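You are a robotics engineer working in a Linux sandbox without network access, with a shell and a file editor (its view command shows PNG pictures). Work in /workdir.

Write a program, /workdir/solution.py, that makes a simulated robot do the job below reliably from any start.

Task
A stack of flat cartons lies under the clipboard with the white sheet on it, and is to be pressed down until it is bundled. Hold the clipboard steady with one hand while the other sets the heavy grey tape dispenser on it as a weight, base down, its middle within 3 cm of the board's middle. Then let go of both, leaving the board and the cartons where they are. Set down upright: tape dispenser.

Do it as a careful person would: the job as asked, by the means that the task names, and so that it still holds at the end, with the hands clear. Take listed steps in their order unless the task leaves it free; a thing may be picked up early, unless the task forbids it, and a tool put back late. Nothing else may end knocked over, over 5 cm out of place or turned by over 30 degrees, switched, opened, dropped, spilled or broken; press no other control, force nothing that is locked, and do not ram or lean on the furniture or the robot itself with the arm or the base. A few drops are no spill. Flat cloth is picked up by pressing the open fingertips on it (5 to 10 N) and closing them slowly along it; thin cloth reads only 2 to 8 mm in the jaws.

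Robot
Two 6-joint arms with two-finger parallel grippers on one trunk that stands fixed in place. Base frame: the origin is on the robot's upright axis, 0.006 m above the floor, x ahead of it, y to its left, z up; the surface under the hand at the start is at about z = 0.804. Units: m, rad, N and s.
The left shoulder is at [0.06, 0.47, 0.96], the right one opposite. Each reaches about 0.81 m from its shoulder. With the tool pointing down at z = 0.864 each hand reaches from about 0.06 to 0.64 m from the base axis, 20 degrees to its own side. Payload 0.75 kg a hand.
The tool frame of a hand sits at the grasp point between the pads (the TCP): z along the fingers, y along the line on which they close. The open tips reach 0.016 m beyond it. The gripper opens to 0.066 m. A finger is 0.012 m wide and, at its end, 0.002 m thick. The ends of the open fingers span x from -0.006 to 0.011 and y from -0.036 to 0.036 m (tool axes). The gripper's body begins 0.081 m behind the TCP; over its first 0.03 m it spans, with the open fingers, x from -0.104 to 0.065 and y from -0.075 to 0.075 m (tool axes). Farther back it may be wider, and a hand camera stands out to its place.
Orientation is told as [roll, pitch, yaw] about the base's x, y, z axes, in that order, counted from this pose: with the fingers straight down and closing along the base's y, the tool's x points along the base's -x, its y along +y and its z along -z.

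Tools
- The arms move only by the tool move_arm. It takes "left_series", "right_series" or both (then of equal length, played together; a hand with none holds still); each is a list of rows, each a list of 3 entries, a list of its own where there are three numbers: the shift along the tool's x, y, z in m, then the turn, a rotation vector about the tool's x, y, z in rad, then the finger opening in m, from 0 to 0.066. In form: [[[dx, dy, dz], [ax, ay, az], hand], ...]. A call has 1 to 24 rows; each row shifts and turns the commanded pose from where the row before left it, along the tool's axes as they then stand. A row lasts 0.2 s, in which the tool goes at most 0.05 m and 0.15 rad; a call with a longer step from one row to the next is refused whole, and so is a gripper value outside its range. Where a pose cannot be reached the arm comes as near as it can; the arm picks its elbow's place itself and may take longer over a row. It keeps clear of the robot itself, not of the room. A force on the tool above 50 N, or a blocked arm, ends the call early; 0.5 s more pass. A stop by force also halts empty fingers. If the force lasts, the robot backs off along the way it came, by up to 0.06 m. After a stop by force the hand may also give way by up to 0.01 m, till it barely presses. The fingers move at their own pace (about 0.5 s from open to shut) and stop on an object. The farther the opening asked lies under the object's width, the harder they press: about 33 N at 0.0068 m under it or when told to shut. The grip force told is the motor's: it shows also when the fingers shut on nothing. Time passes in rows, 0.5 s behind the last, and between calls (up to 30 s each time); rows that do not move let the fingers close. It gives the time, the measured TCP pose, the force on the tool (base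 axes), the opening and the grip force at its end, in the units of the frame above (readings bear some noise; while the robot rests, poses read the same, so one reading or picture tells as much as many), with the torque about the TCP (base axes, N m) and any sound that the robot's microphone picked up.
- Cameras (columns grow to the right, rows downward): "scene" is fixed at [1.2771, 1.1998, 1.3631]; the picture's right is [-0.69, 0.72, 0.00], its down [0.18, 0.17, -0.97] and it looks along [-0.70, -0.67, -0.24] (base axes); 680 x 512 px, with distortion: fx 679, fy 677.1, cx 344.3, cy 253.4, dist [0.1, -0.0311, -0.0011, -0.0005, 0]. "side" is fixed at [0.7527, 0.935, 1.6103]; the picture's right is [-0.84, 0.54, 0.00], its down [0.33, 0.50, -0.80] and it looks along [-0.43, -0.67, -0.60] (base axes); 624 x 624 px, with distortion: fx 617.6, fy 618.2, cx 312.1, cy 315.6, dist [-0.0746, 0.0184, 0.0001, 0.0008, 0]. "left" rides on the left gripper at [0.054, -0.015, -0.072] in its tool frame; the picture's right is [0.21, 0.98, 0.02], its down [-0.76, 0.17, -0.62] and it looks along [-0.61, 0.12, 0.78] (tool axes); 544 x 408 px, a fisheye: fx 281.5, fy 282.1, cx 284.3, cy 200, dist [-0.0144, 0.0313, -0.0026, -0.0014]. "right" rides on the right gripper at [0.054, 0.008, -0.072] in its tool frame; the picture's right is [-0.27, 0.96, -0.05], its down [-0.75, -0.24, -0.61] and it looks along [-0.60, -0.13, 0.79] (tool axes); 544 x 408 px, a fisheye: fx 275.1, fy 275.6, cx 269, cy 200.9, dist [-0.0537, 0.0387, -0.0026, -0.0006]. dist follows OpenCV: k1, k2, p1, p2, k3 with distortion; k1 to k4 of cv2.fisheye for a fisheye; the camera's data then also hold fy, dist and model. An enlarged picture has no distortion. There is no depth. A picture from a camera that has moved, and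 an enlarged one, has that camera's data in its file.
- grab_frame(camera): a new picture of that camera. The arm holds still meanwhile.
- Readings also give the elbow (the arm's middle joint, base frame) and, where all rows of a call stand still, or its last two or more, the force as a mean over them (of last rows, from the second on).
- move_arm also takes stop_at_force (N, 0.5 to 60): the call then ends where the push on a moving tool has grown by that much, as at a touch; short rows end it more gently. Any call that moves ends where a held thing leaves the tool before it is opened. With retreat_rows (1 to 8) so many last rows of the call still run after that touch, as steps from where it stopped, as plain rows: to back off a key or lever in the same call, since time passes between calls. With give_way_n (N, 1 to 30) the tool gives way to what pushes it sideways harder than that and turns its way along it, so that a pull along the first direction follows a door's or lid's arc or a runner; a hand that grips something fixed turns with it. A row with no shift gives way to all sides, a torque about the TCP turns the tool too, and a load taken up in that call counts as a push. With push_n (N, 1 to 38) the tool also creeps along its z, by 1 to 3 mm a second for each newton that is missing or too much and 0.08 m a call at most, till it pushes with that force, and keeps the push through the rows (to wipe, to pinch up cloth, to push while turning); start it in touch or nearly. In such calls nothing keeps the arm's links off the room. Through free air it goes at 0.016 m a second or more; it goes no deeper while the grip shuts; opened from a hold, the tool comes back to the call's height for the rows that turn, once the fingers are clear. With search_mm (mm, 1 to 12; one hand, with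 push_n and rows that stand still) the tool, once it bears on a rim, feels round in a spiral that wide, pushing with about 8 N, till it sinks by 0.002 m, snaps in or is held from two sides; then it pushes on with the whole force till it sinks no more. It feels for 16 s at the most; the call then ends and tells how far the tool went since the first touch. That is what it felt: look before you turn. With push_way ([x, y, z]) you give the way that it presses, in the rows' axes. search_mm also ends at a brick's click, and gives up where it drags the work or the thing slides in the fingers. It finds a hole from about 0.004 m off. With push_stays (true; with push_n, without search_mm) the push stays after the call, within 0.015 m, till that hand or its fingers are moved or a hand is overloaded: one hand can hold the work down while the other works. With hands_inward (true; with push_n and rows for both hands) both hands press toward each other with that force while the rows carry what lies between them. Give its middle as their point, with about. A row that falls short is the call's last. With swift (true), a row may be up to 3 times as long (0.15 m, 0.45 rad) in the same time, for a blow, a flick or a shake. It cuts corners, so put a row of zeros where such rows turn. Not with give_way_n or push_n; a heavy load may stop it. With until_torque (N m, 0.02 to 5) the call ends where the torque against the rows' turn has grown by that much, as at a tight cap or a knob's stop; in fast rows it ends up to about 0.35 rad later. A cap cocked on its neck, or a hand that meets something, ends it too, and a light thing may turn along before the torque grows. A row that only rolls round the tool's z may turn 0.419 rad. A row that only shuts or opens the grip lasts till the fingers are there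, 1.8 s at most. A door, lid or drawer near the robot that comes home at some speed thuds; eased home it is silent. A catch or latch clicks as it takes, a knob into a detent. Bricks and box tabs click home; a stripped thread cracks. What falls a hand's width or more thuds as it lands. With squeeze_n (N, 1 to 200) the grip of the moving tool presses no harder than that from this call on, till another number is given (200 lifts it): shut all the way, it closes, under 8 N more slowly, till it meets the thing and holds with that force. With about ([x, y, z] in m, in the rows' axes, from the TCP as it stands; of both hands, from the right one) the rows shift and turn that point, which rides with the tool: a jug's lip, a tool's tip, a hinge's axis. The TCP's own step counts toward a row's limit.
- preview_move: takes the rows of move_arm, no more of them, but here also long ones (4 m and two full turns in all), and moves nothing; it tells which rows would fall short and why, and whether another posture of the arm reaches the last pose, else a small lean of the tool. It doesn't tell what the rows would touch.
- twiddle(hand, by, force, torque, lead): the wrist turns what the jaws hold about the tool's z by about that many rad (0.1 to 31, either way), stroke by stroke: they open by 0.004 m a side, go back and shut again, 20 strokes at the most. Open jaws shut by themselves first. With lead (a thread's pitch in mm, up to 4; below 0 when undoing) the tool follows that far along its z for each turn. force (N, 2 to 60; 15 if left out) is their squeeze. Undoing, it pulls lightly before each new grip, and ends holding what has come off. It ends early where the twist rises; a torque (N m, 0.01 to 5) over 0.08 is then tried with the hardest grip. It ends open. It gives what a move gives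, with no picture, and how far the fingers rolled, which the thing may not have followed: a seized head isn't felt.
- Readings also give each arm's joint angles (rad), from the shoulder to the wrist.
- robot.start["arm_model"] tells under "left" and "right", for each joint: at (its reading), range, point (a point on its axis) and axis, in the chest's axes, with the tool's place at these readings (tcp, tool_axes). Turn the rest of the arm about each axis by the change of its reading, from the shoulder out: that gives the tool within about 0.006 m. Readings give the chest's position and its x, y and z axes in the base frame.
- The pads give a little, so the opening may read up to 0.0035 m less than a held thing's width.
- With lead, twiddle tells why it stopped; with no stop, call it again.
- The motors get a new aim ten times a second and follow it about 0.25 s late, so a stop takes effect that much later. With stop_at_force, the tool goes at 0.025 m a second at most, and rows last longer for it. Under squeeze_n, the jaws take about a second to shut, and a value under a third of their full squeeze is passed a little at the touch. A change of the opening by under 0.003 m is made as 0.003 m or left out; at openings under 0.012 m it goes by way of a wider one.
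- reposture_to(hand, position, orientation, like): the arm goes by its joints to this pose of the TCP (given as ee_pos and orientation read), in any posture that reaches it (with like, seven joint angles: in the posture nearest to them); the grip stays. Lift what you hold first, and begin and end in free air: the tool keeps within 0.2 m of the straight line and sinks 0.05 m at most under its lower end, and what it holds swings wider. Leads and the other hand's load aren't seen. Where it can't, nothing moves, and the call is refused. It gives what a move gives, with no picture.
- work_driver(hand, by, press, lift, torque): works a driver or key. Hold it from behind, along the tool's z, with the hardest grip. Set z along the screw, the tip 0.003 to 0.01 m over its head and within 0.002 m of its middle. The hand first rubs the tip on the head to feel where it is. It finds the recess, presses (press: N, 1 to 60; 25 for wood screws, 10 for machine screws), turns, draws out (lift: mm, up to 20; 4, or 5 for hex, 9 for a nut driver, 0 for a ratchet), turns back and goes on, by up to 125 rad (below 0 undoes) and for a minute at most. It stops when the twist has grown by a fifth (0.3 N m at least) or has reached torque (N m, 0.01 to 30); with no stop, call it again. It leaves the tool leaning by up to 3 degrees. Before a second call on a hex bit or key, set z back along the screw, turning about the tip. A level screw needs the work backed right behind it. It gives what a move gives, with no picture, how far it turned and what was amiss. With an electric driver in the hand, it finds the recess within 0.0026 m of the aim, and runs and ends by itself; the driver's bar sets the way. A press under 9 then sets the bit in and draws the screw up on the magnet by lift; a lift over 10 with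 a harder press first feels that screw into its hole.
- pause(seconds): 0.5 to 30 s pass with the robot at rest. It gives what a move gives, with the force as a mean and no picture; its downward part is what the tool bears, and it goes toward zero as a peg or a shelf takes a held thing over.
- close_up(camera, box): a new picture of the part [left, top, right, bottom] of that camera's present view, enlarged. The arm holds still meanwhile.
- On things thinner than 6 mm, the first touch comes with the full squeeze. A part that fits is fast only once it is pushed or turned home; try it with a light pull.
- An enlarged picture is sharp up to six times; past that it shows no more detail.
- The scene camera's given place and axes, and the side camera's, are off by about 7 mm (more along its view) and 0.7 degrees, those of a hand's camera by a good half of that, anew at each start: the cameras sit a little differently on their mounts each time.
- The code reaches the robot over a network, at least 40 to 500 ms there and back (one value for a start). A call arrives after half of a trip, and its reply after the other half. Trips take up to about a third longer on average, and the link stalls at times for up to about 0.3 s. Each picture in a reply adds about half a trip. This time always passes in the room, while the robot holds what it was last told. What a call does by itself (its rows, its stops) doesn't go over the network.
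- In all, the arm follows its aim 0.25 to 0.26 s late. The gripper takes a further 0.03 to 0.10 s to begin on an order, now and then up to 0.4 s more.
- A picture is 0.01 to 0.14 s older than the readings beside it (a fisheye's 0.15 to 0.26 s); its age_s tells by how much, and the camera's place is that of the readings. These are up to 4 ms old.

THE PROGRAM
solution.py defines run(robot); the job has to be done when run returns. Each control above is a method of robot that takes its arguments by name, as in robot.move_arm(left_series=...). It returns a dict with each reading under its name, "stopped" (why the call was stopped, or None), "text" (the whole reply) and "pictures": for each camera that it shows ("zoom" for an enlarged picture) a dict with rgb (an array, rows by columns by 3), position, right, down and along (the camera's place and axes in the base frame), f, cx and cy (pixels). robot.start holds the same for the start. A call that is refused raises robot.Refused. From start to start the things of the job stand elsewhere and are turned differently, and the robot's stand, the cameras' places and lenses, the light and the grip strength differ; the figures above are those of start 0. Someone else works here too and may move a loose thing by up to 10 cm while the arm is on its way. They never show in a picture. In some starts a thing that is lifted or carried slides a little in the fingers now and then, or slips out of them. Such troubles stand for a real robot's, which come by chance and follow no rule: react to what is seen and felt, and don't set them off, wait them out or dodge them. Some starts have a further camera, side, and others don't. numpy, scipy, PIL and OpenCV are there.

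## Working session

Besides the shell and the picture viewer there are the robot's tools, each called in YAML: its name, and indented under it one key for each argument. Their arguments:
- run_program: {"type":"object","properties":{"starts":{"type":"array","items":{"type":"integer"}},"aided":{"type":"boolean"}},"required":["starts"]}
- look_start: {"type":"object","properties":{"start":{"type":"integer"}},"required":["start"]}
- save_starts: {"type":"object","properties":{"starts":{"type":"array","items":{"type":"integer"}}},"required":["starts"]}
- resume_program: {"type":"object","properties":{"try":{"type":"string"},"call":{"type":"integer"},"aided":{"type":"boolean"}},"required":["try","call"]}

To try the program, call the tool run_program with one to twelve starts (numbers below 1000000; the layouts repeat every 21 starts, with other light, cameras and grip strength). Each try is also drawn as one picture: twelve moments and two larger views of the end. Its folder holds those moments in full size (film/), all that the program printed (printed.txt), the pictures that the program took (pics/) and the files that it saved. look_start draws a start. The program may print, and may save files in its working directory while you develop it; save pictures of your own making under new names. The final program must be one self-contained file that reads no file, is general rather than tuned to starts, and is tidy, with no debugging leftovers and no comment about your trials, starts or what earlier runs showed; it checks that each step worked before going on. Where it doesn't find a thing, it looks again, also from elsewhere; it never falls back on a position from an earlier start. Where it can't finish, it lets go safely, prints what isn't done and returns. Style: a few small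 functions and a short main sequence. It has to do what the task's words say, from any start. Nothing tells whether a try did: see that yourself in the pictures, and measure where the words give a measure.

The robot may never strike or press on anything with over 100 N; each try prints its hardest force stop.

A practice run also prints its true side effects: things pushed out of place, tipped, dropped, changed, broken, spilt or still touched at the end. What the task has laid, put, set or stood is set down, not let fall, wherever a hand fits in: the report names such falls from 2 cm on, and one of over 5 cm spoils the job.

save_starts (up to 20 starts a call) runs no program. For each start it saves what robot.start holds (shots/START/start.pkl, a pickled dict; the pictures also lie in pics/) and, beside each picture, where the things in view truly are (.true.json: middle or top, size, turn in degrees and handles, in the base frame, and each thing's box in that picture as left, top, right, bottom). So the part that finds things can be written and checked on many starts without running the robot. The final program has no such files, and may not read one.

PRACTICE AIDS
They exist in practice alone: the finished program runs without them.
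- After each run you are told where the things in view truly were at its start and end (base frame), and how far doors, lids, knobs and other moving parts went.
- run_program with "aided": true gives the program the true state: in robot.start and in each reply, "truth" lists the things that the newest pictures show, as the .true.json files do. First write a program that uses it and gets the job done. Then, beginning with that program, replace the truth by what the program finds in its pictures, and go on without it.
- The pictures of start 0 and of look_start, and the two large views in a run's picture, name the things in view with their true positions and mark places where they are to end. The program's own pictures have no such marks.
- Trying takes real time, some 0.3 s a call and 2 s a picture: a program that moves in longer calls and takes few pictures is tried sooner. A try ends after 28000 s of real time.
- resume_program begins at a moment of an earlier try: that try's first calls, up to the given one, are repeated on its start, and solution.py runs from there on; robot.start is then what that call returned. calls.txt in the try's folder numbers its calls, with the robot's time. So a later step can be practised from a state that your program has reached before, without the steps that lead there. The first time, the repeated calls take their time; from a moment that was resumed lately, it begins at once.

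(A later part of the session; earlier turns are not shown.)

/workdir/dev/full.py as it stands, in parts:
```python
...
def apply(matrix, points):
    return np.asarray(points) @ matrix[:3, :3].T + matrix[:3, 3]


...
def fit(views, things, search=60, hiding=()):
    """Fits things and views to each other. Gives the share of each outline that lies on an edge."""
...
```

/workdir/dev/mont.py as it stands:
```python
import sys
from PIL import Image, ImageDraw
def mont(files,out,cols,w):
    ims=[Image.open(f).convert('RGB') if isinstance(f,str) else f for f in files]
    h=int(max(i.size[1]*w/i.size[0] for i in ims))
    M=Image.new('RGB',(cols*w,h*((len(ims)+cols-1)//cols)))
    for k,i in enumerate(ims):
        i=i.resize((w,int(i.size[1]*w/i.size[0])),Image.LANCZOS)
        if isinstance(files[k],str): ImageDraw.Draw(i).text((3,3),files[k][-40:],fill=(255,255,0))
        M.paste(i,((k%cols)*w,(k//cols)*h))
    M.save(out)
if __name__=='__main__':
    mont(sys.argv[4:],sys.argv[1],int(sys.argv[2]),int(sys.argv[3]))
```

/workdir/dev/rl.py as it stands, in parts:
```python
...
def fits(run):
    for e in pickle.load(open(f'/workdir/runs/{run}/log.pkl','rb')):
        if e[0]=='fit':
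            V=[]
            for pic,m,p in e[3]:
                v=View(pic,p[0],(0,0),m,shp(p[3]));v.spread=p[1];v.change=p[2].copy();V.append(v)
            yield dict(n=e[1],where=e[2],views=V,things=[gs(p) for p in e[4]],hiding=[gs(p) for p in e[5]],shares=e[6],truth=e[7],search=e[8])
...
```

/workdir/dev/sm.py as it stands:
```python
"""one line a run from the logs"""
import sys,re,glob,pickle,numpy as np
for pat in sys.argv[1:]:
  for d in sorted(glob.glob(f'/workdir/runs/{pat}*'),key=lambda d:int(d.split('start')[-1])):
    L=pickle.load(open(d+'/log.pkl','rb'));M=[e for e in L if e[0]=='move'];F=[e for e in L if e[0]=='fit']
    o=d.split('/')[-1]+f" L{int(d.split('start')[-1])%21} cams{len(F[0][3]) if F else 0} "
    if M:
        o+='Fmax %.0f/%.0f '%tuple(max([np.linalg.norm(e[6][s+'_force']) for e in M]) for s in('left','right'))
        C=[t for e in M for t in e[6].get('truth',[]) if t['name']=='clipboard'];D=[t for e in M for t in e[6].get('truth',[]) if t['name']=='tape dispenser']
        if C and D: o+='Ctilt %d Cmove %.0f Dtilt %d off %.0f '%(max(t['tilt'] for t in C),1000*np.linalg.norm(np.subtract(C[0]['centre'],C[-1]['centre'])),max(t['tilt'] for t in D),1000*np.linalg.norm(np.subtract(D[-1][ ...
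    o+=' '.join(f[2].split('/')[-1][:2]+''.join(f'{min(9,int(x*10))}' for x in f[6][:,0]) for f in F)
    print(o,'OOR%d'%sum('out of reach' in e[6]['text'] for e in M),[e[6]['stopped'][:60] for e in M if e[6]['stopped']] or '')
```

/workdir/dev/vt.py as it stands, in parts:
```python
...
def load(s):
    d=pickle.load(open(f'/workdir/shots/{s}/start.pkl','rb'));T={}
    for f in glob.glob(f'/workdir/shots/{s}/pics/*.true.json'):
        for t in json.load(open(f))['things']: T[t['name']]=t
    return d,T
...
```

run_program:
  starts: [10,29,37,41,23]
  aided: true

```text
start 10: the program ran to its end; ended at 117 s after 58 calls; force stops 0; side effects: none; picture: runs/015_start10/film.png
truly, at the start (base frame, m): tape dispenser middle [0.375, 0.253, 0.722], turned -86.0 degrees; clipboard middle [0.487, 0.004, 0.781], turned -176.0 degrees; blue screen cloth middle [0.325, 0.399, 0.692], its own corners [[0.392, 0.478, 0.692], [0.25, 0.466, 0.692], [0.261, 0.325, 0.692], [0.402, 0.336, 0.691]], 100% lying open; puzzle box middle [0.487, 0.004, 0.721], turned -176.0 degrees; telephone flash key middle [0.55, 0.473, 0.722], slid to -0.0 (shut 0.0, open 0.002); telephone hash key middle [0.577, 0.47, 0.722], slid to -0.0 (shut 0.0, open 0.002); telephone redial key middle [0.548, 0.502, 0.722], slid to -0.0 (shut 0.0, open 0.002); telephone number zero key middle [0.575, 0.489, 0.722], slid to -0.0 (shut 0.0, open 0.002); telephone number nine key middle [0.595, 0.472, 0.722], slid to -0.0 (shut 0.0, open 0.002); coiled handset cord middle [0.413, 0.534, 0.702]; telephone number eight key middle [0.594, 0.491, 0.722], slid to -0.0 (shut 0.0, open 0.002); telephone star key middle [0.574, 0.508, 0.722], slid to -0.0 (shut 0.0, open 0.002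); telephone number six key middle [0.614, 0.473, 0.722], slid to -0.0 (shut 0.0, open 0.002); telephone number seven key middle [0.592, 0.51, 0.722], slid to -0.0 (shut 0.0, open 0.002); telephone number five key middle [0.612, 0.492, 0.722], slid to -0.0 (shut 0.0, open 0.002); telephone number three key middle [0.632, 0.474, 0.722], slid to -0.0 (shut 0.0, open 0.002)
truly, at the end (base frame, m): tape dispenser middle [0.49, 0.001, 0.81], turned -48.0 degrees; clipboard middle [0.488, 0.003, 0.781], turned -176.0 degrees; computer mouse middle [0.494, -0.245, 0.705], turned -80.0 degrees; left mouse button middle [0.513, -0.228, 0.708], slid to -0.0 (shut 0.0, open 0.001); mouse wheel middle [0.518, -0.241, 0.71], turned to 0.0 degrees (shut 0.0, open 360.0); right mouse button middle [0.518, -0.255, 0.709], slid to -0.0 (shut 0.0, open 0.001); puzzle box middle [0.487, 0.004, 0.721], turned -176.0 degrees; second binder clip lever middle [0.471, -0.366, 0.711], turned to -0.0 degrees (shut 0.0, open 38.0); binder clip middle [0.47, -0.361, 0.701], turned 10.0 degrees; black dish middle [0.489, -0.364, 0.709], turned -176.0 degrees; first binder clip lever middle [0.508, -0.362, 0.711], turned to -0.0 degrees (shut 0.0, open 38.0); binder clip middle [0.51, -0.367, 0.701], turned -168.0 degrees; keyboard esc key middle [0.232, -0.333, 0.629], slid to -0.0 (shut 0.0, open 0.003); keyboard tick key middle [0.209, -0.334, 0.627], slid to -0.0 (shut 0.0, open 0.003); keyboard f one key middle [0.233, -0.369, 0.629], slid to -0.0 (shut 0.0, open 0.003); keyboard one key middle [0.209, -0.352, 0.627], slid to -0.0 (shut 0.0, open 0.003)
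truly, parts that move: telephone flash key slides from 0 (shut) to 2 (open) mm: -0 at the start, -0 to -0 on the way, -0 at the end; telephone hash key slides from 0 (shut) to 2 (open) mm: -0 at the start, -0 to -0 on the way, -0 at the end; telephone redial key slides from 0 (shut) to 2 (open) mm: -0 at the start, -0 to -0 on the way, -0 at the end; telephone number zero key slides from 0 (shut) to 2 (open) mm: -0 at the start, -0 to -0 on the way, -0 at the end; telephone number nine key slides from 0 (shut) to 2 (open) mm: -0 at the start, -0 to -0 on the way, -0 at the end; telephone number eight key slides from 0 (shut) to 2 (open) mm: -0 at the start, -0 to -0 on the way, -0 at the end; telephone star key slides from 0 (shut) to 2 (open) mm: -0 at the start, -0 to -0 on the way, -0 at the end; telephone number six key slides from 0 (shut) to 2 (open) mm: -0 at the start, -0 to -0 on the way, -0 at the end
Done: the dispenser stands 2 mm from the board's middle.

start 29: the program ran to its end; ended at 126 s after 61 calls; force stops 0; side effects: none; picture: runs/015_start29/film.png
truly, at the start (base frame, m): tape dispenser middle [0.473, 0.126, 0.735], turned -106.0 degrees; clipboard middle [0.512, -0.108, 0.794], turned 174.0 degrees; puzzle box middle [0.512, -0.108, 0.734], turned 174.0 degrees; left mouse button middle [0.496, -0.341, 0.721], slid to -0.0 (shut 0.0, open 0.001); computer mouse middle [0.475, -0.355, 0.718], turned -90.0 degrees; mouse wheel middle [0.5, -0.355, 0.723], turned to 0.0 degrees (shut 0.0, open 360.0); right mouse button middle [0.497, -0.369, 0.722], slid to -0.0 (shut 0.0, open 0.001); blue screen cloth middle [0.422, 0.31, 0.705], its own corners [[0.503, 0.375, 0.705], [0.36, 0.39, 0.705], [0.346, 0.248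, 0.705], [0.487, 0.234, 0.704]], 100% lying open; second binder clip lever middle [0.43, -0.47, 0.724], turned to -0.0 degrees (shut 0.0, open 38.0); binder clip middle [0.43, -0.464, 0.715], turned 0.0 degrees; black dish middle [0.449, -0.471, 0.722], turned 174.0 degrees; first binder clip lever middle [0.468, -0.473, 0.724], turned to -0.0 degrees (shut 0.0, open 38.0); binder clip middle [0.469, -0.478, 0.715], turned -178.0 degrees; keyboard esc key middle [0.201, -0.395, 0.641], slid to -0.0 (shut 0.0, open 0.003)
truly, at the end (base frame, m): tape dispenser middle [0.515, -0.108, 0.823], turned -52.0 degrees; clipboard middle [0.513, -0.108, 0.794], turned 174.0 degrees; computer mouse middle [0.475, -0.355, 0.718], turned -90.0 degrees; left mouse button middle [0.496, -0.341, 0.721], slid to -0.0 (shut 0.0, open 0.001); mouse wheel middle [0.5, -0.355, 0.723], turned to 0.0 degrees (shut 0.0, open 360.0); right mouse button middle [0.497, -0.369, 0.722], slid to -0.0 (shut 0.0, open 0.001); puzzle box middle [0.512, -0.108, 0.734], turned 174.0 degrees; second binder clip lever middle [0.43, -0.47, 0.724], turned to -0.0 degrees (shut 0.0, open 38.0); binder clip middle [0.43, -0.464, 0.715], turned 0.0 degrees; black dish middle [0.449, -0.471, 0.722], turned 174.0 degrees; first binder clip lever middle [0.468, -0.473, 0.724], turned to -0.0 degrees (shut 0.0, open 38.0); binder clip middle [0.469, -0.478, 0.715], turned -178.0 degrees; keyboard esc key middle [0.201, -0.395, 0.641], slid to -0.0 (shut 0.0, open 0.003); keyboard tick key middle [0.178, -0.392, 0.64], slid to -0.0 (shut 0.0, open 0.003); keyboard f one key middle [0.196, -0.43, 0.641], slid to -0.0 (shut 0.0, open 0.003); keyboard one key middle [0.176, -0.409, 0.64], slid to -0.0 (shut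 0.0, open 0.003)
truly, parts that move: left mouse button slides from 0 (shut) to 1 (open) mm: -0 at the start, -0 to -0 on the way, -0 at the end; mouse wheel turns from 0 (shut) to 360 (open) degrees: 0 at the start, 0 to 0 on the way, 0 at the end; right mouse button slides from 0 (shut) to 1 (open) mm: -0 at the start, -0 to -0 on the way, -0 at the end; second binder clip lever turns from 0 (shut) to 38 (open) degrees: -0 at the start, -0 to -0 on the way, -0 at the end; first binder clip lever turns from 0 (shut) to 38 (open) degrees: -0 at the start, -0 to -0 on the way, -0 at the end; keyboard esc key slides from 0 (shut) to 3 (open) mm: -0 at the start, -0 to -0 on the way, -0 at the end; keyboard tick key slides from 0 (shut) to 3 (open) mm: -0 at the start, -0 to -0 on the way, -0 at the end; keyboard f one key slides from 0 (shut) to 3 (open) mm: -0 at the start, -0 to -0 on the way, -0 at the end
Done: the dispenser stands 2 mm from the board's middle.

start 37: the program ran to its end; ended at 167 s after 84 calls; force stops 0; side effects: none; picture: runs/015_start37/film.png
truly, at the start (base frame, m): tape dispenser middle [0.662, 0.179, 0.825], turned -91.0 degrees; clipboard middle [0.546, -0.051, 0.891], turned 175.0 degrees; computer mouse middle [0.455, -0.316, 0.806], turned -111.0 degrees; left mouse button middle [0.483, -0.31, 0.81], slid to -0.0 (shut 0.0, open 0.001); puzzle box middle [0.546, -0.051, 0.824], turned 175.0 degrees; mouse wheel middle [0.481, -0.326, 0.811], turned to 0.0 degrees (shut 0.0, open 360.0); right mouse button middle [0.473, -0.339, 0.81], slid to -0.0 (shut 0.0, open 0.001); coiled handset cord middle [0.556, 0.55, 0.802]; blue screen cloth middle [0.435, 0.415, 0.791], its own corners [[0.524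, 0.491, 0.792], [0.364, 0.503, 0.791], [0.351, 0.344, 0.791], [0.509, 0.332, 0.791]], 100% lying open; keyboard esc key middle [0.204, -0.381, 0.72], slid to -0.0 (shut 0.0, open 0.004); black dish middle [0.484, -0.46, 0.81], turned 175.0 degrees; keyboard tick key middle [0.178, -0.378, 0.718], slid to -0.0 (shut 0.0, open 0.004); first binder clip lever middle [0.506, -0.461, 0.812], turned to -0.0 degrees (shut 0.0, open 38.0); keyboard tab key middle [0.158, -0.38, 0.717], slid to -0.0 (shut 0.0, open 0.004); keyboard one key middle [0.176, -0.397, 0.718], slid to -0.0 (shut 0.0, open 0.004)
truly, at the end (base frame, m): tape dispenser middle [0.548, -0.052, 0.923], turned -46.0 degrees; clipboard middle [0.546, -0.051, 0.891], turned 175.0 degrees; computer mouse middle [0.455, -0.316, 0.806], turned -111.0 degrees; left mouse button middle [0.483, -0.31, 0.81], slid to -0.0 (shut 0.0, open 0.001); mouse wheel middle [0.481, -0.326, 0.811], turned to 0.0 degrees (shut 0.0, open 360.0); right mouse button middle [0.473, -0.339, 0.81], slid to -0.0 (shut 0.0, open 0.001); puzzle box middle [0.546, -0.052, 0.824], turned 175.0 degrees; second binder clip lever middle [0.463, -0.459, 0.812], turned to -0.0 degrees (shut 0.0, open 38.0); binder clip middle [0.463, -0.453, 0.802], turned 1.0 degrees; black dish middle [0.484, -0.46, 0.81], turned 175.0 degrees; first binder clip lever middle [0.506, -0.461, 0.812], turned to -0.0 degrees (shut 0.0, open 38.0); binder clip middle [0.506, -0.467, 0.802], turned -177.0 degrees; keyboard esc key middle [0.204, -0.381, 0.72], slid to -0.0 (shut 0.0, open 0.004); keyboard tick key middle [0.178, -0.378, 0.718], slid to -0.0 (shut 0.0, open 0.004); keyboard f one key middle [0.199, -0.42, 0.72], slid to -0.0 (shut 0.0, open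 0.004); keyboard one key middle [0.176, -0.397, 0.718], slid to -0.0 (shut 0.0, open 0.004)
truly, parts that move: left mouse button slides from 0 (shut) to 1 (open) mm: -0 at the start, -0 to -0 on the way, -0 at the end; mouse wheel turns from 0 (shut) to 360 (open) degrees: 0 at the start, 0 to 0 on the way, 0 at the end; right mouse button slides from 0 (shut) to 1 (open) mm: -0 at the start, -0 to -0 on the way, -0 at the end; keyboard esc key slides from 0 (shut) to 4 (open) mm: -0 at the start, -0 to -0 on the way, -0 at the end; keyboard tick key slides from 0 (shut) to 4 (open) mm: -0 at the start, -0 to -0 on the way, -0 at the end; first binder clip lever turns from 0 (shut) to 38 (open) degrees: -0 at the start, -0 to -0 on the way, -0 at the end; keyboard tab key slides from 0 (shut) to 4 (open) mm: -0 at the start, -0 to -0 on the way, -0 at the end; keyboard one key slides from 0 (shut) to 4 (open) mm: -0 at the start, -0 to -0 on the way, -0 at the end
Done: the dispenser stands 0 mm from the board's middle.

start 41: the program ran to its end; ended at 297 s after 125 calls; force stops 1, the hardest at 50 N; side effects: none; picture: runs/015_start41/film.png
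truly, at the start (base frame, m): tape dispenser middle [0.577, 0.188, 0.833], turned -87.0 degrees; clipboard middle [0.557, -0.168, 0.899], turned -179.0 degrees; stereo power button middle [0.492, 0.864, 0.889], slid to -0.0 (shut 0.0, open 0.002); stereo source button middle [0.525, 0.865, 0.889], slid to -0.0 (shut 0.0, open 0.002); stereo tuning knob middle [0.507, 0.924, 0.9], turned to 0.0 degrees (shut 0.0, open 270.0); puzzle box middle [0.557, -0.168, 0.832], turned -179.0 degrees; stereo disc lid middle [0.63, 0.881, 0.89], turned to -0.0 degrees (shut 0.0, open 100.0); coiled handset cord middle [0.501, 0.434, 0.809]; music disc middle [0.63, 0.89, 0.88], turned -149.0 degrees; stereo middle [0.632, 0.897, 0.962], turned 1.0 degrees; stereo back button middle [0.736, 0.841, 0.889], slid to -0.0 (shut 0.0, open 0.002)
truly, at the end (base frame, m): tape dispenser middle [0.555, -0.172, 0.931], turned -52.0 degrees; clipboard middle [0.557, -0.168, 0.899], turned -178.0 degrees; computer mouse middle [0.552, -0.45, 0.814], turned -83.0 degrees; left mouse button middle [0.574, -0.431, 0.817], slid to -0.0 (shut 0.0, open 0.001); mouse wheel middle [0.58, -0.446, 0.819], turned to 0.0 degrees (shut 0.0, open 360.0); right mouse button middle [0.578, -0.461, 0.817], slid to -0.0 (shut 0.0, open 0.001); puzzle box middle [0.557, -0.168, 0.832], turned -179.0 degrees; second binder clip lever middle [0.52, -0.584, 0.82], turned to -0.0 degrees (shut 0.0, open 38.0); binder clip middle [0.519, -0.578, 0.809], turned 7.0 degrees; black dish middle [0.541, -0.583, 0.817], turned -179.0 degrees; first binder clip lever middle [0.563, -0.582, 0.82], turned to -0.0 degrees (shut 0.0, open 38.0); binder clip middle [0.563, -0.588, 0.809], turned -171.0 degrees; keyboard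 esc key middle [0.252, -0.535, 0.727], slid to -0.0 (shut 0.0, open 0.004); keyboard tick key middle [0.226, -0.535, 0.725], slid to -0.0 (shut 0.0, open 0.004); keyboard one key middle [0.226, -0.555, 0.725], slid to -0.0 (shut 0.0, open 0.004); keyboard tab key middle [0.206, -0.539, 0.724], slid to -0.0 (shut 0.0, open 0.004)
truly, parts that move: stereo power button slides from 0 (shut) to 2 (open) mm: -0 at the start, -0 to -0 on the way, -0 at the end; stereo source button slides from 0 (shut) to 2 (open) mm: -0 at the start, -0 to -0 on the way, -0 at the end; stereo tuning knob turns from 0 (shut) to 270 (open) degrees: 0 at the start, 0 to 0 on the way, 0 at the end; stereo disc lid turns from 0 (shut) to 100 (open) degrees: -0 at the start, -0 to -0 on the way, -0 at the end; stereo back button slides from 0 (shut) to 2 (open) mm: -0 at the start, -0 to -0 on the way, -0 at the end; left mouse button slides from 0 (shut) to 1 (open) mm: -0 at the start, -0 to -0 on the way, -0 at the end; mouse wheel turns from 0 (shut) to 360 (open) degrees: 0 at the start, 0 to 0 on the way, 0 at the end; right mouse button slides from 0 (shut) to 1 (open) mm: -0 at the start, -0 to -0 on the way, -0 at the end
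Starting over: the dispenser is not where it was
Starting over: stopped in row 24 (left hand): the arm was blocked; the commanded pose is now the measured one
Done: the dispenser stands 4 mm from the board's middle.

start 23: the program ran to its end; ended at 186 s after 94 calls; force stops 0; side effects: none; picture: runs/015_start23/film.png
truly, at the start (base frame, m): tape dispenser middle [0.467, 0.111, 0.728], turned -98.0 degrees; clipboard middle [0.49, -0.049, 0.786], turned 179.0 degrees; puzzle box middle [0.49, -0.049, 0.727], turned 179.0 degrees; left mouse button middle [0.509, -0.282, 0.714], slid to -0.0 (shut 0.0, open 0.001); computer mouse middle [0.486, -0.291, 0.711], turned -99.0 degrees; mouse wheel middle [0.51, -0.295, 0.716], turned to 0.0 degrees (shut 0.0, open 360.0); right mouse button middle [0.505, -0.308, 0.714], slid to -0.0 (shut 0.0, open 0.001); blue screen cloth middle [0.366, 0.355, 0.698], its own corners [[0.441, 0.427, 0.698], [0.299, 0.429, 0.698], [0.297, 0.289, 0.698], [0.437, 0.286, 0.697]], 100% lying open; second binder clip lever middle [0.439, -0.413, 0.717], turned to -0.0 degrees (shut 0.0, open 38.0); red jar lid middle [0.703, 0.096, 0.786], turned 33.0 degrees; first binder clip lever middle [0.477, -0.412, 0.717], turned to -0.0 degrees (shut 0.0, open 38.0); binder clip middle [0.439, -0.407, 0.707], turned 5.0 degrees; note card box middle [0.715, -0.167, 0.757], turned -66.0 degrees; black dish middle [0.458, -0.412, 0.715], turned 179.0 degrees; binder clip middle [0.478, -0.417, 0.707], turned -173.0 degrees; telephone flash key middle [0.596, 0.407, 0.728], slid to -0.0 (shut 0.0, open 0.002)
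truly, at the end (base frame, m): tape dispenser middle [0.492, -0.049, 0.815], turned -50.0 degrees; clipboard middle [0.491, -0.049, 0.786], turned 179.0 degrees; computer mouse middle [0.486, -0.291, 0.711], turned -99.0 degrees; left mouse button middle [0.509, -0.282, 0.714], slid to -0.0 (shut 0.0, open 0.001); mouse wheel middle [0.51, -0.295, 0.716], turned to 0.0 degrees (shut 0.0, open 360.0); right mouse button middle [0.505, -0.308, 0.714], slid to -0.0 (shut 0.0, open 0.001); puzzle box middle [0.49, -0.049, 0.727], turned 179.0 degrees; second binder clip lever middle [0.439, -0.413, 0.717], turned to -0.0 degrees (shut 0.0, open 38.0); binder clip middle [0.439, -0.407, 0.707], turned 5.0 degrees; black dish middle [0.458, -0.412, 0.715], turned 179.0 degrees; first binder clip lever middle [0.477, -0.412, 0.717], turned to -0.0 degrees (shut 0.0, open 38.0); binder clip middle [0.478, -0.417, 0.707], turned -173.0 degrees; keyboard esc key middle [0.207, -0.358, 0.635], slid to -0.0 (shut 0.0, open 0.003); keyboard tick key middle [0.184, -0.357, 0.633], slid to -0.0 (shut 0.0, open 0.003); keyboard f one key middle [0.205, -0.393, 0.635], slid to -0.0 (shut 0.0, open 0.003); keyboard one key middle [0.183, -0.374, 0.633], slid to -0.0 (shut 0.0, open 0.003)
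truly, parts that move: left mouse button slides from 0 (shut) to 1 (open) mm: -0 at the start, -0 to -0 on the way, -0 at the end; mouse wheel turns from 0 (shut) to 360 (open) degrees: 0 at the start, 0 to 0 on the way, 0 at the end; right mouse button slides from 0 (shut) to 1 (open) mm: -0 at the start, -0 to -0 on the way, -0 at the end; second binder clip lever turns from 0 (shut) to 38 (open) degrees: -0 at the start, -0 to -0 on the way, -0 at the end; first binder clip lever turns from 0 (shut) to 38 (open) degrees: -0 at the start, -0 to -0 on the way, -0 at the end; telephone flash key slides from 0 (shut) to 2 (open) mm: -0 at the start, -0 to -0 on the way, -0 at the end; keyboard esc key slides from 0 (shut) to 3 (open) mm: -0 at the start, -0 to -0 on the way, -0 at the end; keyboard tick key slides from 0 (shut) to 3 (open) mm: -0 at the start, -0 to -0 on the way, -0 at the end
Starting over: the dispenser is not where it was
Starting over: the dispenser is not where it was
Starting over: the dispenser is not where it was
Done: the dispenser stands 1 mm from the board's middle.
```

```bash
cd /workdir && python dev/sm.py 015
```

```text
015_start10 L10 cams4 Fmax 27/19 Ctilt 2 Cmove 1 Dtilt 4 off 3 su9999 pi999 pi9 lo8 gr9 gr8 lo88 lo78 lo8 8 OOR0 
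015_start23 L2 cams4 Fmax 34/16 Ctilt 1 Cmove 1 Dtilt 3 off 1 su9999 pi999 pi9 lo8 gr6 gr4 lo8 gr7 gr4 lo9 gr6 gr4 lo9 gr6 gr7 lo77 lo87 lo8 7 OOR0 
015_start29 L8 cams4 Fmax 35/18 Ctilt 1 Cmove 1 Dtilt 4 off 2 su9999 pi999 pi9 lo9 gr8 gr8 lo55 lo76 lo7 8 OOR0 
015_start37 L16 cams4 Fmax 36/19 Ctilt 1 Cmove 0 Dtilt 4 off 2 su0999 pi999 pi9 lo7 gr8 gr8 lo9 gr9 gr8 lo79 lo99 lo7 7 OOR0 
015_start41 L20 cams4 Fmax 46/17 Ctilt 1 Cmove 0 Dtilt 7 off 4 su0999 pi999 pi9 lo8 gr3 lo3 lo9 gr7 gr8 lo8 gr8 gr8 lo88 lo68 lo8 gr8 gr7 lo7 7 OOR0 ['stopped in row 24 (left hand): the arm was blocked; the comm', 'stopped in row 2 (left hand): the force on the tool passed i']
```

```bash
cd /workdir && cat > dev/lg.sh <<'E'
#!/bin/bash
# lg.sh run [from-pattern] [width]
awk -v p="${2:-.}" '$0~p{f=1} f' /workdir/runs/$1/log.txt | sed -e 's/_dispenser//g; s/ w 0.06[56][0-9]* 0\.[0-9] */ /; s/  */ /g; s/-0\([] ]\)/0\1/g; s/weigh_down\///; s/move_to_middle/mtm/; s/hand out of reach, approached as far as the arm can//; s/the commanded pose is now the measured one//; s/(the readings are from after the stop)//' | cut -c1-${3:-260}
E
dev/lg.sh 015_start23 weigh_down 170 | grep FIT | head -12; dev/lg.sh 015_start41 weigh_down 250 | grep -B3 -A4 stopped; python dev/rl.py 4 400 015_start23:grasp
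```

```text
 FIT 17 locate [0.87 0.95] views [-6.4 11.3 -2.8][-0.4 -0.2 -0.3] things [460.8 120.9 693.9]y-98.4 t0.0 s0.925 [481.4 -42.1 782.7]y-92.1 t0.0 s0.925 
 FIT 19 mtm/grasp [0.68] views [-0.4 -1.1 4.5][-2.3 -1.4 -0.0] things [465.1 132.7 693.9]y-98.2 t0.0 s0.925 
 FIT 21 mtm/grasp [0.45] views [0.1 0.9 -3.2][2.9 -1.4 0.1] things [463.6 123.2 693.9]y-99.6 t0.0 s0.925 
 FIT 26 locate [0.89 0.96] views [0.4 1.1 -4.7][2.4 1.4 0.1] things [460.6 121.0 693.9]y-98.2 t0.0 s0.925 [481.4 -42.1 782.7]y-92.1 t0.0 s0.925 
 FIT 29 mtm/grasp [0.73] views [-0.4 -0.8 4.1][0.6 -2.4 0.1] things [464.8 130.2 693.9]y-99.5 t0.0 s0.925 
 FIT 31 mtm/grasp [0.46] views [0.1 0.5 -2.8][1.0 0.3 0.0] things [463.5 124.8 693.9]y-99.7 t0.0 s0.925 
 FIT 36 locate [0.94 0.96] views [0.4 1.7 -3.7][-0.5 2.3 -0.0] things [460.7 121.6 693.9]y-98.4 t0.0 s0.925 [481.4 -42.1 782.7]y-92.1 t0.0 s0.925 
 FIT 39 mtm/grasp [0.66] views [-0.4 -0.8 3.1][0.6 -2.1 0.1] things [465.1 130.6 693.9]y-99.4 t0.0 s0.925 
 FIT 41 mtm/grasp [0.47] views [0.2 0.5 -2.0][0.0 0.1 0.0] things [463.5 124.9 693.9]y-99.4 t0.0 s0.925 
 FIT 46 locate [0.91 0.96] views [-0.8 0.4 -2.8][-0.6 2.0 0.1] things [460.1 121.5 693.9]y-98.4 t0.0 s0.925 [481.4 -42.1 782.7]y-92.1 t0.0 s0.925 
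 FIT 49 mtm/grasp [0.69] views [-0.3 -0.7 2.9][-0.3 -1.9 0.0] things [463.8 129.2 693.9]y-99.1 t0.0 s0.925 
 FIT 51 mtm/grasp [0.75] views [0.2 0.9 -3.3][1.0 0.2 0.0] things [461.4 119.2 693.9]y-99.3 t0.0 s0.925 
41 108s l mtm/grasp by [-1 -1 -13] at [564.8 123.7 844.4] miss[1.4 0.3 1.1][-0.2 -0.3 0.3] lag [0 4 -5] F [-6 4 5] 
42 110s l mtm/grasp by [-1 0 -13] at [562.7 124.4 829.7] miss[-0.7 1.0 -1.6][0.2 0.3 0.1] lag [-1 5 -7] F [-14 6 6] 
43 111s l igh_down/mtm/grasp/grip by [0 0 0] at [563.2 124.4 829.5] lag [-1 5 -7] F [-17 6 5] w 0.0605 33.1 T[555 99 833] y-88.0 t0
44 117s l mtm/carry by [0 0 136] at [555.3 128.3 837.6] miss[-7.9 3.9 -128.0][3.3 6.3 0.6] lag [0 0 0] F [3 -2 -2] w 0.0605 33.1 stopped in row 24 (left hand): the arm was blocked;  T[549 104 840] y-88.0 t7
45 119s l set_down by [0 0 -7] at [555.2 128.5 836.9] lag [0 0 6] F [-10 6 5] w 0.0605 33.2 T[549 104 839] y-88.0 t6 C[557 -168 900] y-178.0 t1
46 120s l set_down/loosen/grip by [0 0 0] at [555.5 128.3 837.5] lag [0 0 7] F [-11 4 5] T[546 106 833] y-88.0 t0 C[557 -168 899] y-178.0 t1
47 124s l let_go by [0 0 100] at [553.8 129.4 912.9] miss[-1.7 1.1 -24.6][0.8 2.1 0.6] lag [-1 1 -18] F [-2 1 -8] T[545 106 833] y-88.0 t0 C[557 -168 900] y-178.0 t1
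48 126s l let_go by [2 -1 25] at [556.2 128.5 936.9] miss[0.7 0.2 -0.6][0.1 0.3 0.1] lag [-1 1 -18] F [-1 0 -8] 
--
75 194s l mtm/set_down by [3 3 -7] at [526.8 -116.8 960.3] lag [0 0 -29] F [8 -11 -5] w 0.0605 32.2 T[534 -136 964] y-52.0 t2
76 195s l mtm/set_down by [-1 0 -7] at [525.9 -116.6 934.0] lag [0 0 -49] F [28 -35 -8] w 0.0605 32.3 T[533 -137 937] y-52.0 t2
77 197s l mtm/set_down by [0 0 -7] at [526.3 -116.8 930.3] lag [0 0 -45] F [29 -35 -7] w 0.0605 33.2 T[533 -137 934] y-52.0 t2 C[558 -168 899] y-179.0 t1
78 198s l mtm/set_down by [0 0 -7] at [526.1 -116.7 929.7] lag [0 0 0] F [-16 19 -3] w 0.0605 32.7 stopped in row 2 (left hand): the force on the tool passed its limit at 50 N ;  T[533 -137 933] y-52.0 t1 C[558 -168 900] y-179.0 t1
79 200s l mtm/set_down by [0 0 -7] at [526.4 -117.0 929.2] lag [0 0 6] F [4 -4 3] w 0.0605 33.1 
80 201s l ove_to_middle/set_down/loosen/grip by [0 0 0] at [526.4 -117.0 929.2] lag [0 0 6] F [-4 5 2] T[532 -137 932] y-52.0 t1 C[558 -168 899] y-179.0 t1
81 205s l let_go by [-15 19 100] at [513.2 -99.7 1002.1] miss[-13.2 17.3 -27.1][1.5 0.9 0.2] lag [2 -2 -21] F [15 -17 -2] 
82 207s l let_go by [-2 1 27] at [510.8 -97.3 1024.9] miss[-15.6 19.7 -4.3][0.3 0.5 0.0] lag [2 -1 -25] F [1 -2 -7] 
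```

View /workdir/dev/a.png

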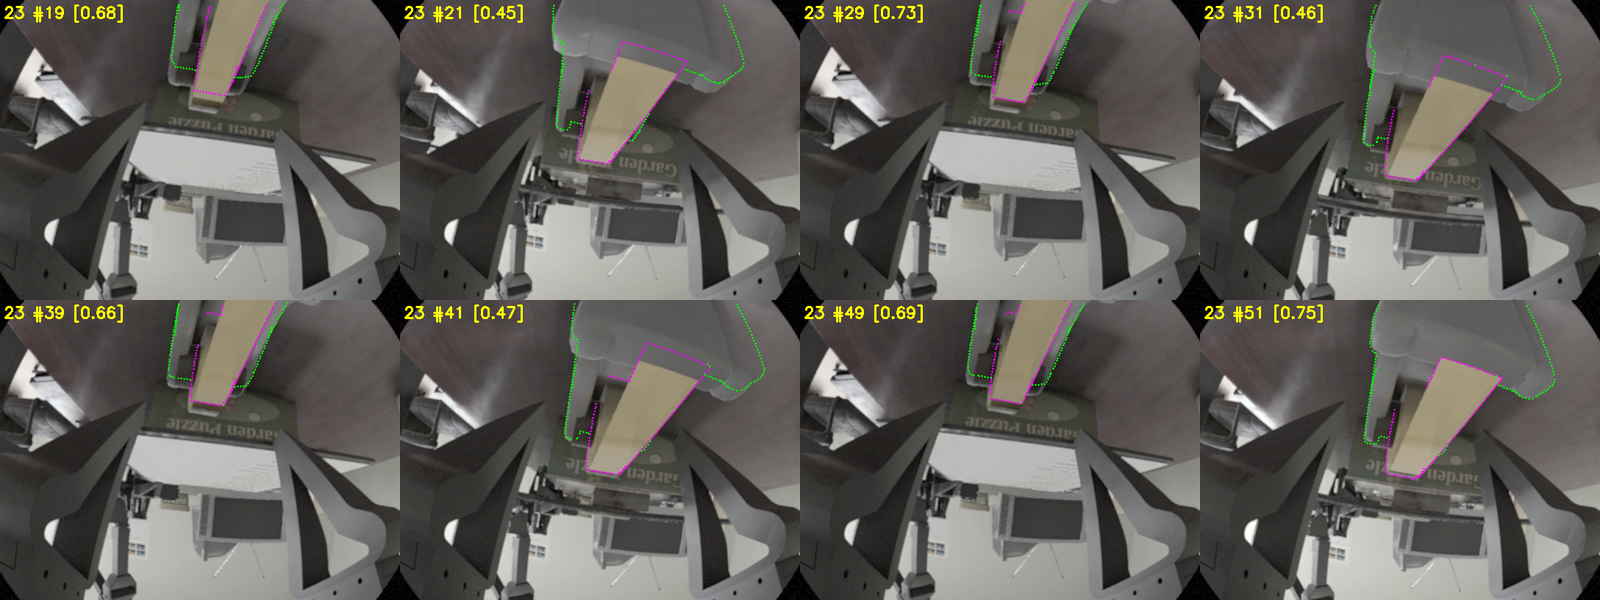

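```bash
cd /workdir && cat > dev/t11.py <<'E'
from rl import *
rows=[]
for d in sorted(glob.glob('/workdir/runs/01*')):
    try: M=[e for e in pickle.load(open(d+'/log.pkl','rb')) if e[0]=='move' and e[2]=='left']
    except Exception: continue
    txt={int(l.split()[0]):l for l in open(d+'/log.txt') if l[0].isdigit()}
    for a,b in zip(M,M[1:]):
        l=txt[b[1]]
        if 'carry by' in l and float(l.split('by [')[1].split(']')[0].split()[2])>100 and abs(float(l.split('by [')[1].split(']')[0].split()[1]))<50:
            r=lambda z:norm((apply(a[4],(0,0,z))-(.06,.47,0))[:2])
            rows.append((r(-.1),f"{d[14:]} mid {r(-.1):.3f} e {.306*np.sin(a[6]['left_joint angles'][1]+.196):.3f} w {r(-.2):.3f} t {r(0):.3f} Fz {b[6]['left_force'][2]} {(b[6]['stopped'] or '')[30:50]}"))
for r in sorted(rows)[-24:]: print(r[1])
E
python dev/t11.py; cat > dev/t12.py <<'E'
from rl import *
from multiprocessing import Pool
def bf(views, things, scales, search, hiding):
    guesses, dice = [*views, *things], np.random.default_rng(0)
    best=(-9,None,[np.zeros(7) for g in guesses])
    for scale in scales:
        for guess,c in zip(guesses,best[2]):
            guess.change = c*(scale<1)+dice.normal(size=7) * guess.spread * scale
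        shares = fit(views, things, search if scale in(0,1) else 24, hiding)
        strain = sum(np.sum((guess.change / (guess.spread + 1e-12)) ** 2) for guess in guesses)
        r=(shares.sum() - 0.004 * strain, shares, [guess.change for guess in guesses])
        if r[0]>best[0]: best=r
    for g,c in zip(guesses,best[2]): g.change=c
    return best[1][0,0], (inv(things[0].pose)@views[0].pose)[:3,3]*1000
def one(run):
    o=[]
    for f in fits(run):
        if 'grasp' in f['where'] and f['shares'][0,0]<.8:
            s=f"{run} {f['n']} {f['shares'][0,0]:.2f} {(inv(f['things'][0].pose)@f['views'][0].pose)[:3,3]*1000}"
            for sc in ([0,1,1,1,1,1,.2,.2,.2,.2,.2,.2],[0,1,1,1,1,1,.4,.4,.4,.4,.4,.4],[0]+[1]*11):
                t=time.time();q,p=bf(f['views'],f['things'],sc,f['search'],f['hiding']);s+=f' | {q:.2f} {p}'
            o.append(s+' %.1fs'%(time.time()-t))
    return o
if __name__=='__main__':
    np.set_printoptions(precision=1)
    with Pool(2) as p:
        for o in p.imap(one,[d[14:] for d in sorted(glob.glob('/workdir/runs/01[0-35]*'))]):
            for l in o: print(l)
E
python dev/t12.py
```

```text
010_start2 mid 0.483 e 0.267 w 0.473 t 0.499 Fz -16.4 
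011_start17 mid 0.488 e 0.236 w 0.455 t 0.530 Fz -16.5 
015_start29 mid 0.504 e 0.288 w 0.494 t 0.526 Fz -16.9 
010_start16 mid 0.534 e 0.249 w 0.485 t 0.586 Fz -17.0 
012_start17 mid 0.534 e 0.273 w 0.525 t 0.554 Fz -15.4 
011_start19 mid 0.535 e 0.283 w 0.501 t 0.577 Fz -17.3 
011_start19 mid 0.537 e 0.280 w 0.505 t 0.577 Fz 0.6  the held thing left
013_start27 mid 0.544 e 0.286 w 0.534 t 0.559 Fz -15.1 
010_start20 mid 0.544 e 0.270 w 0.516 t 0.584 Fz -15.3 
011_start6 mid 0.547 e 0.288 w 0.540 t 0.560 Fz -16.8 
011_start0 mid 0.548 e 0.279 w 0.551 t 0.556 Fz -15.6 
015_start41 mid 0.548 e 0.267 w 0.508 t 0.599 Fz -16.9 
012_start15 mid 0.549 e 0.296 w 0.533 t 0.578 Fz -15.2 
013_start36 mid 0.551 e 0.279 w 0.488 t 0.618 Fz -0.1 the held thing left 
015_start37 mid 0.551 e 0.260 w 0.501 t 0.607 Fz -16.5 
013_start36 mid 0.551 e 0.279 w 0.489 t 0.618 Fz -16.6 
013_start36 mid 0.560 e 0.285 w 0.493 t 0.632 Fz 0.0  the force on the to
013_start36 mid 0.561 e 0.285 w 0.493 t 0.633 Fz -1.1  the force on the to
015_start41 mid 0.562 e 0.273 w 0.522 t 0.612 Fz -1.9  the arm was blocked
011_start17 mid 0.566 e 0.296 w 0.579 t 0.565 Fz -1.4  the force on the to
011_start17 mid 0.570 e 0.297 w 0.581 t 0.570 Fz -1.1  the force on the to
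011_start17 mid 0.573 e 0.298 w 0.582 t 0.575 Fz -1.7  the force on the to
011_start17 mid 0.578 e 0.299 w 0.584 t 0.582 Fz 1.7  the force on the to
011_start17 mid 0.582 e 0.299 w 0.586 t 0.590 Fz -1.0  the force on the to
010_start16 21 0.75 [ 14.9  -3.4 140.8] | 0.75 [ 14.9  -3.4 140.8] | 0.75 [ 14.9  -3.4 140.8] | 0.75 [ 14.8  -3.1 140.8] 1.4s
010_start2 23 0.65 [  8.7   0.8 114.4] | 0.65 [  8.7   0.8 114.4] | 0.66 [  6.8   0.6 114.6] | 0.84 [ -1.2   1.5 111.4] 1.5s
010_start2 33 0.69 [ 2.7 -3.5 71.9] | 0.71 [ 2.6 -3.5 72. ] | 0.79 [-8.8 -3.4 69.9] | 0.70 [ 2.9 -3.5 72. ] 1.8s
010_start20 22 0.78 [-16.8  -0.1  72.5] | 0.80 [-16.8  -0.1  72.5] | 0.79 [-16.8  -0.1  72.5] | 0.79 [-16.8  -0.1  72.5] 1.9s
012_start15 22 0.43 [-67.1 -21.9  89.5] | 0.84 [-85.8 -21.9  93.1] | 0.83 [-85.8 -21.9  93.1] | 0.43 [-67.1 -21.9  89.5] 1.7s
012_start15 38 0.69 [-15.2  -3.   70.5] | 0.69 [-15.2  -3.   70.5] | 0.69 [-15.2  -3.   70.5] | 0.69 [-15.2  -3.   70.5] 1.8s
012_start15 57 0.66 [-16.    0.6  79.3] | 0.66 [-15.9   0.6  79.3] | 0.67 [-15.9   0.6  79.3] | 0.67 [-15.9   0.6  79.3] 2.0s
012_start8 21 0.69 [-39.4  59.6 111.6] | 0.76 [-38.8  58.7 111.3] | 0.75 [-43.   60.7 111.5] | 0.73 [-41.1  59.3 111.2] 1.6s
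013_start36 42 0.50 [-24.8 -21.5 108.4] | 0.59 [-12.3 -22.9 110.4] | 0.58 [-12.4 -23.  110.3] | 0.62 [-13.9 -23.7 103.7] 1.8s
015_start23 19 0.68 [ 10.6   1.1 115.7] | 0.68 [  6.6   1.  114.6] | 0.68 [  5.3   0.9 114.5] | 0.68 [ 10.6   1.1 115.7] 1.6s
015_start23 21 0.45 [-16.    2.2  74.4] | 0.78 [-21.9   2.6  73.2] | 0.78 [-21.9   2.7  73.2] | 0.78 [-21.9   2.6  73.2] 1.9s
015_start23 29 0.73 [  7.1  -1.8 114.7] | 0.73 [  7.1  -1.8 114.7] | 0.73 [  7.6  -1.8 114.6] | 0.73 [  7.1  -1.8 114.7] 1.6s
015_start23 31 0.46 [-13.7  -3.4  66.7] | 0.77 [-21.1  -3.3  65.6] | 0.74 [-21.1  -3.3  65.5] | 0.77 [-21.1  -3.3  65.6] 1.9s
015_start23 39 0.66 [  7.4  -1.3 111.7] | 0.66 [  7.4  -1.3 111.7] | 0.67 [  7.5  -1.4 111.8] | 0.66 [  7.4  -1.3 111.7] 1.6s
015_start23 41 0.47 [-11.3  -3.5  69.8] | 0.76 [-17.8  -3.4  68.7] | 0.75 [-17.8  -3.4  68.7] | 0.77 [-17.8  -3.4  68.7] 1.7s
015_start23 49 0.69 [  5.4   0.1 113.3] | 0.70 [  5.5   0.1 113.3] | 0.70 [  5.7   0.2 113.3] | 0.72 [  5.6   0.1 113.3] 1.5s
015_start23 51 0.75 [-16.2  -3.7  68.3] | 0.76 [-16.2  -3.7  68.3] | 0.76 [-16.2  -3.7  68.3] | 0.75 [-16.2  -3.7  68.3] 1.7s
015_start41 21 0.38 [-28.9  17.6 104.1] | 0.39 [-28.1  17.7 104.5] | 0.39 [-28.2  18.  104.3] | 0.38 [-28.9  17.6 104.1] 1.8s
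015_start41 34 0.79 [-8.6 -7.1 94.7] | 0.81 [-8.6 -7.1 94.7] | 0.80 [-8.6 -7.1 94.7] | 0.81 [-8.6 -7.1 94.7] 1.9s
015_start41 91 0.79 [-54.7  -5.8  76.3] | 0.80 [-54.8  -5.8  76.3] | 0.79 [-54.7  -5.8  76.3] | 0.81 [-54.7  -5.8  76.3] 1.6s
```

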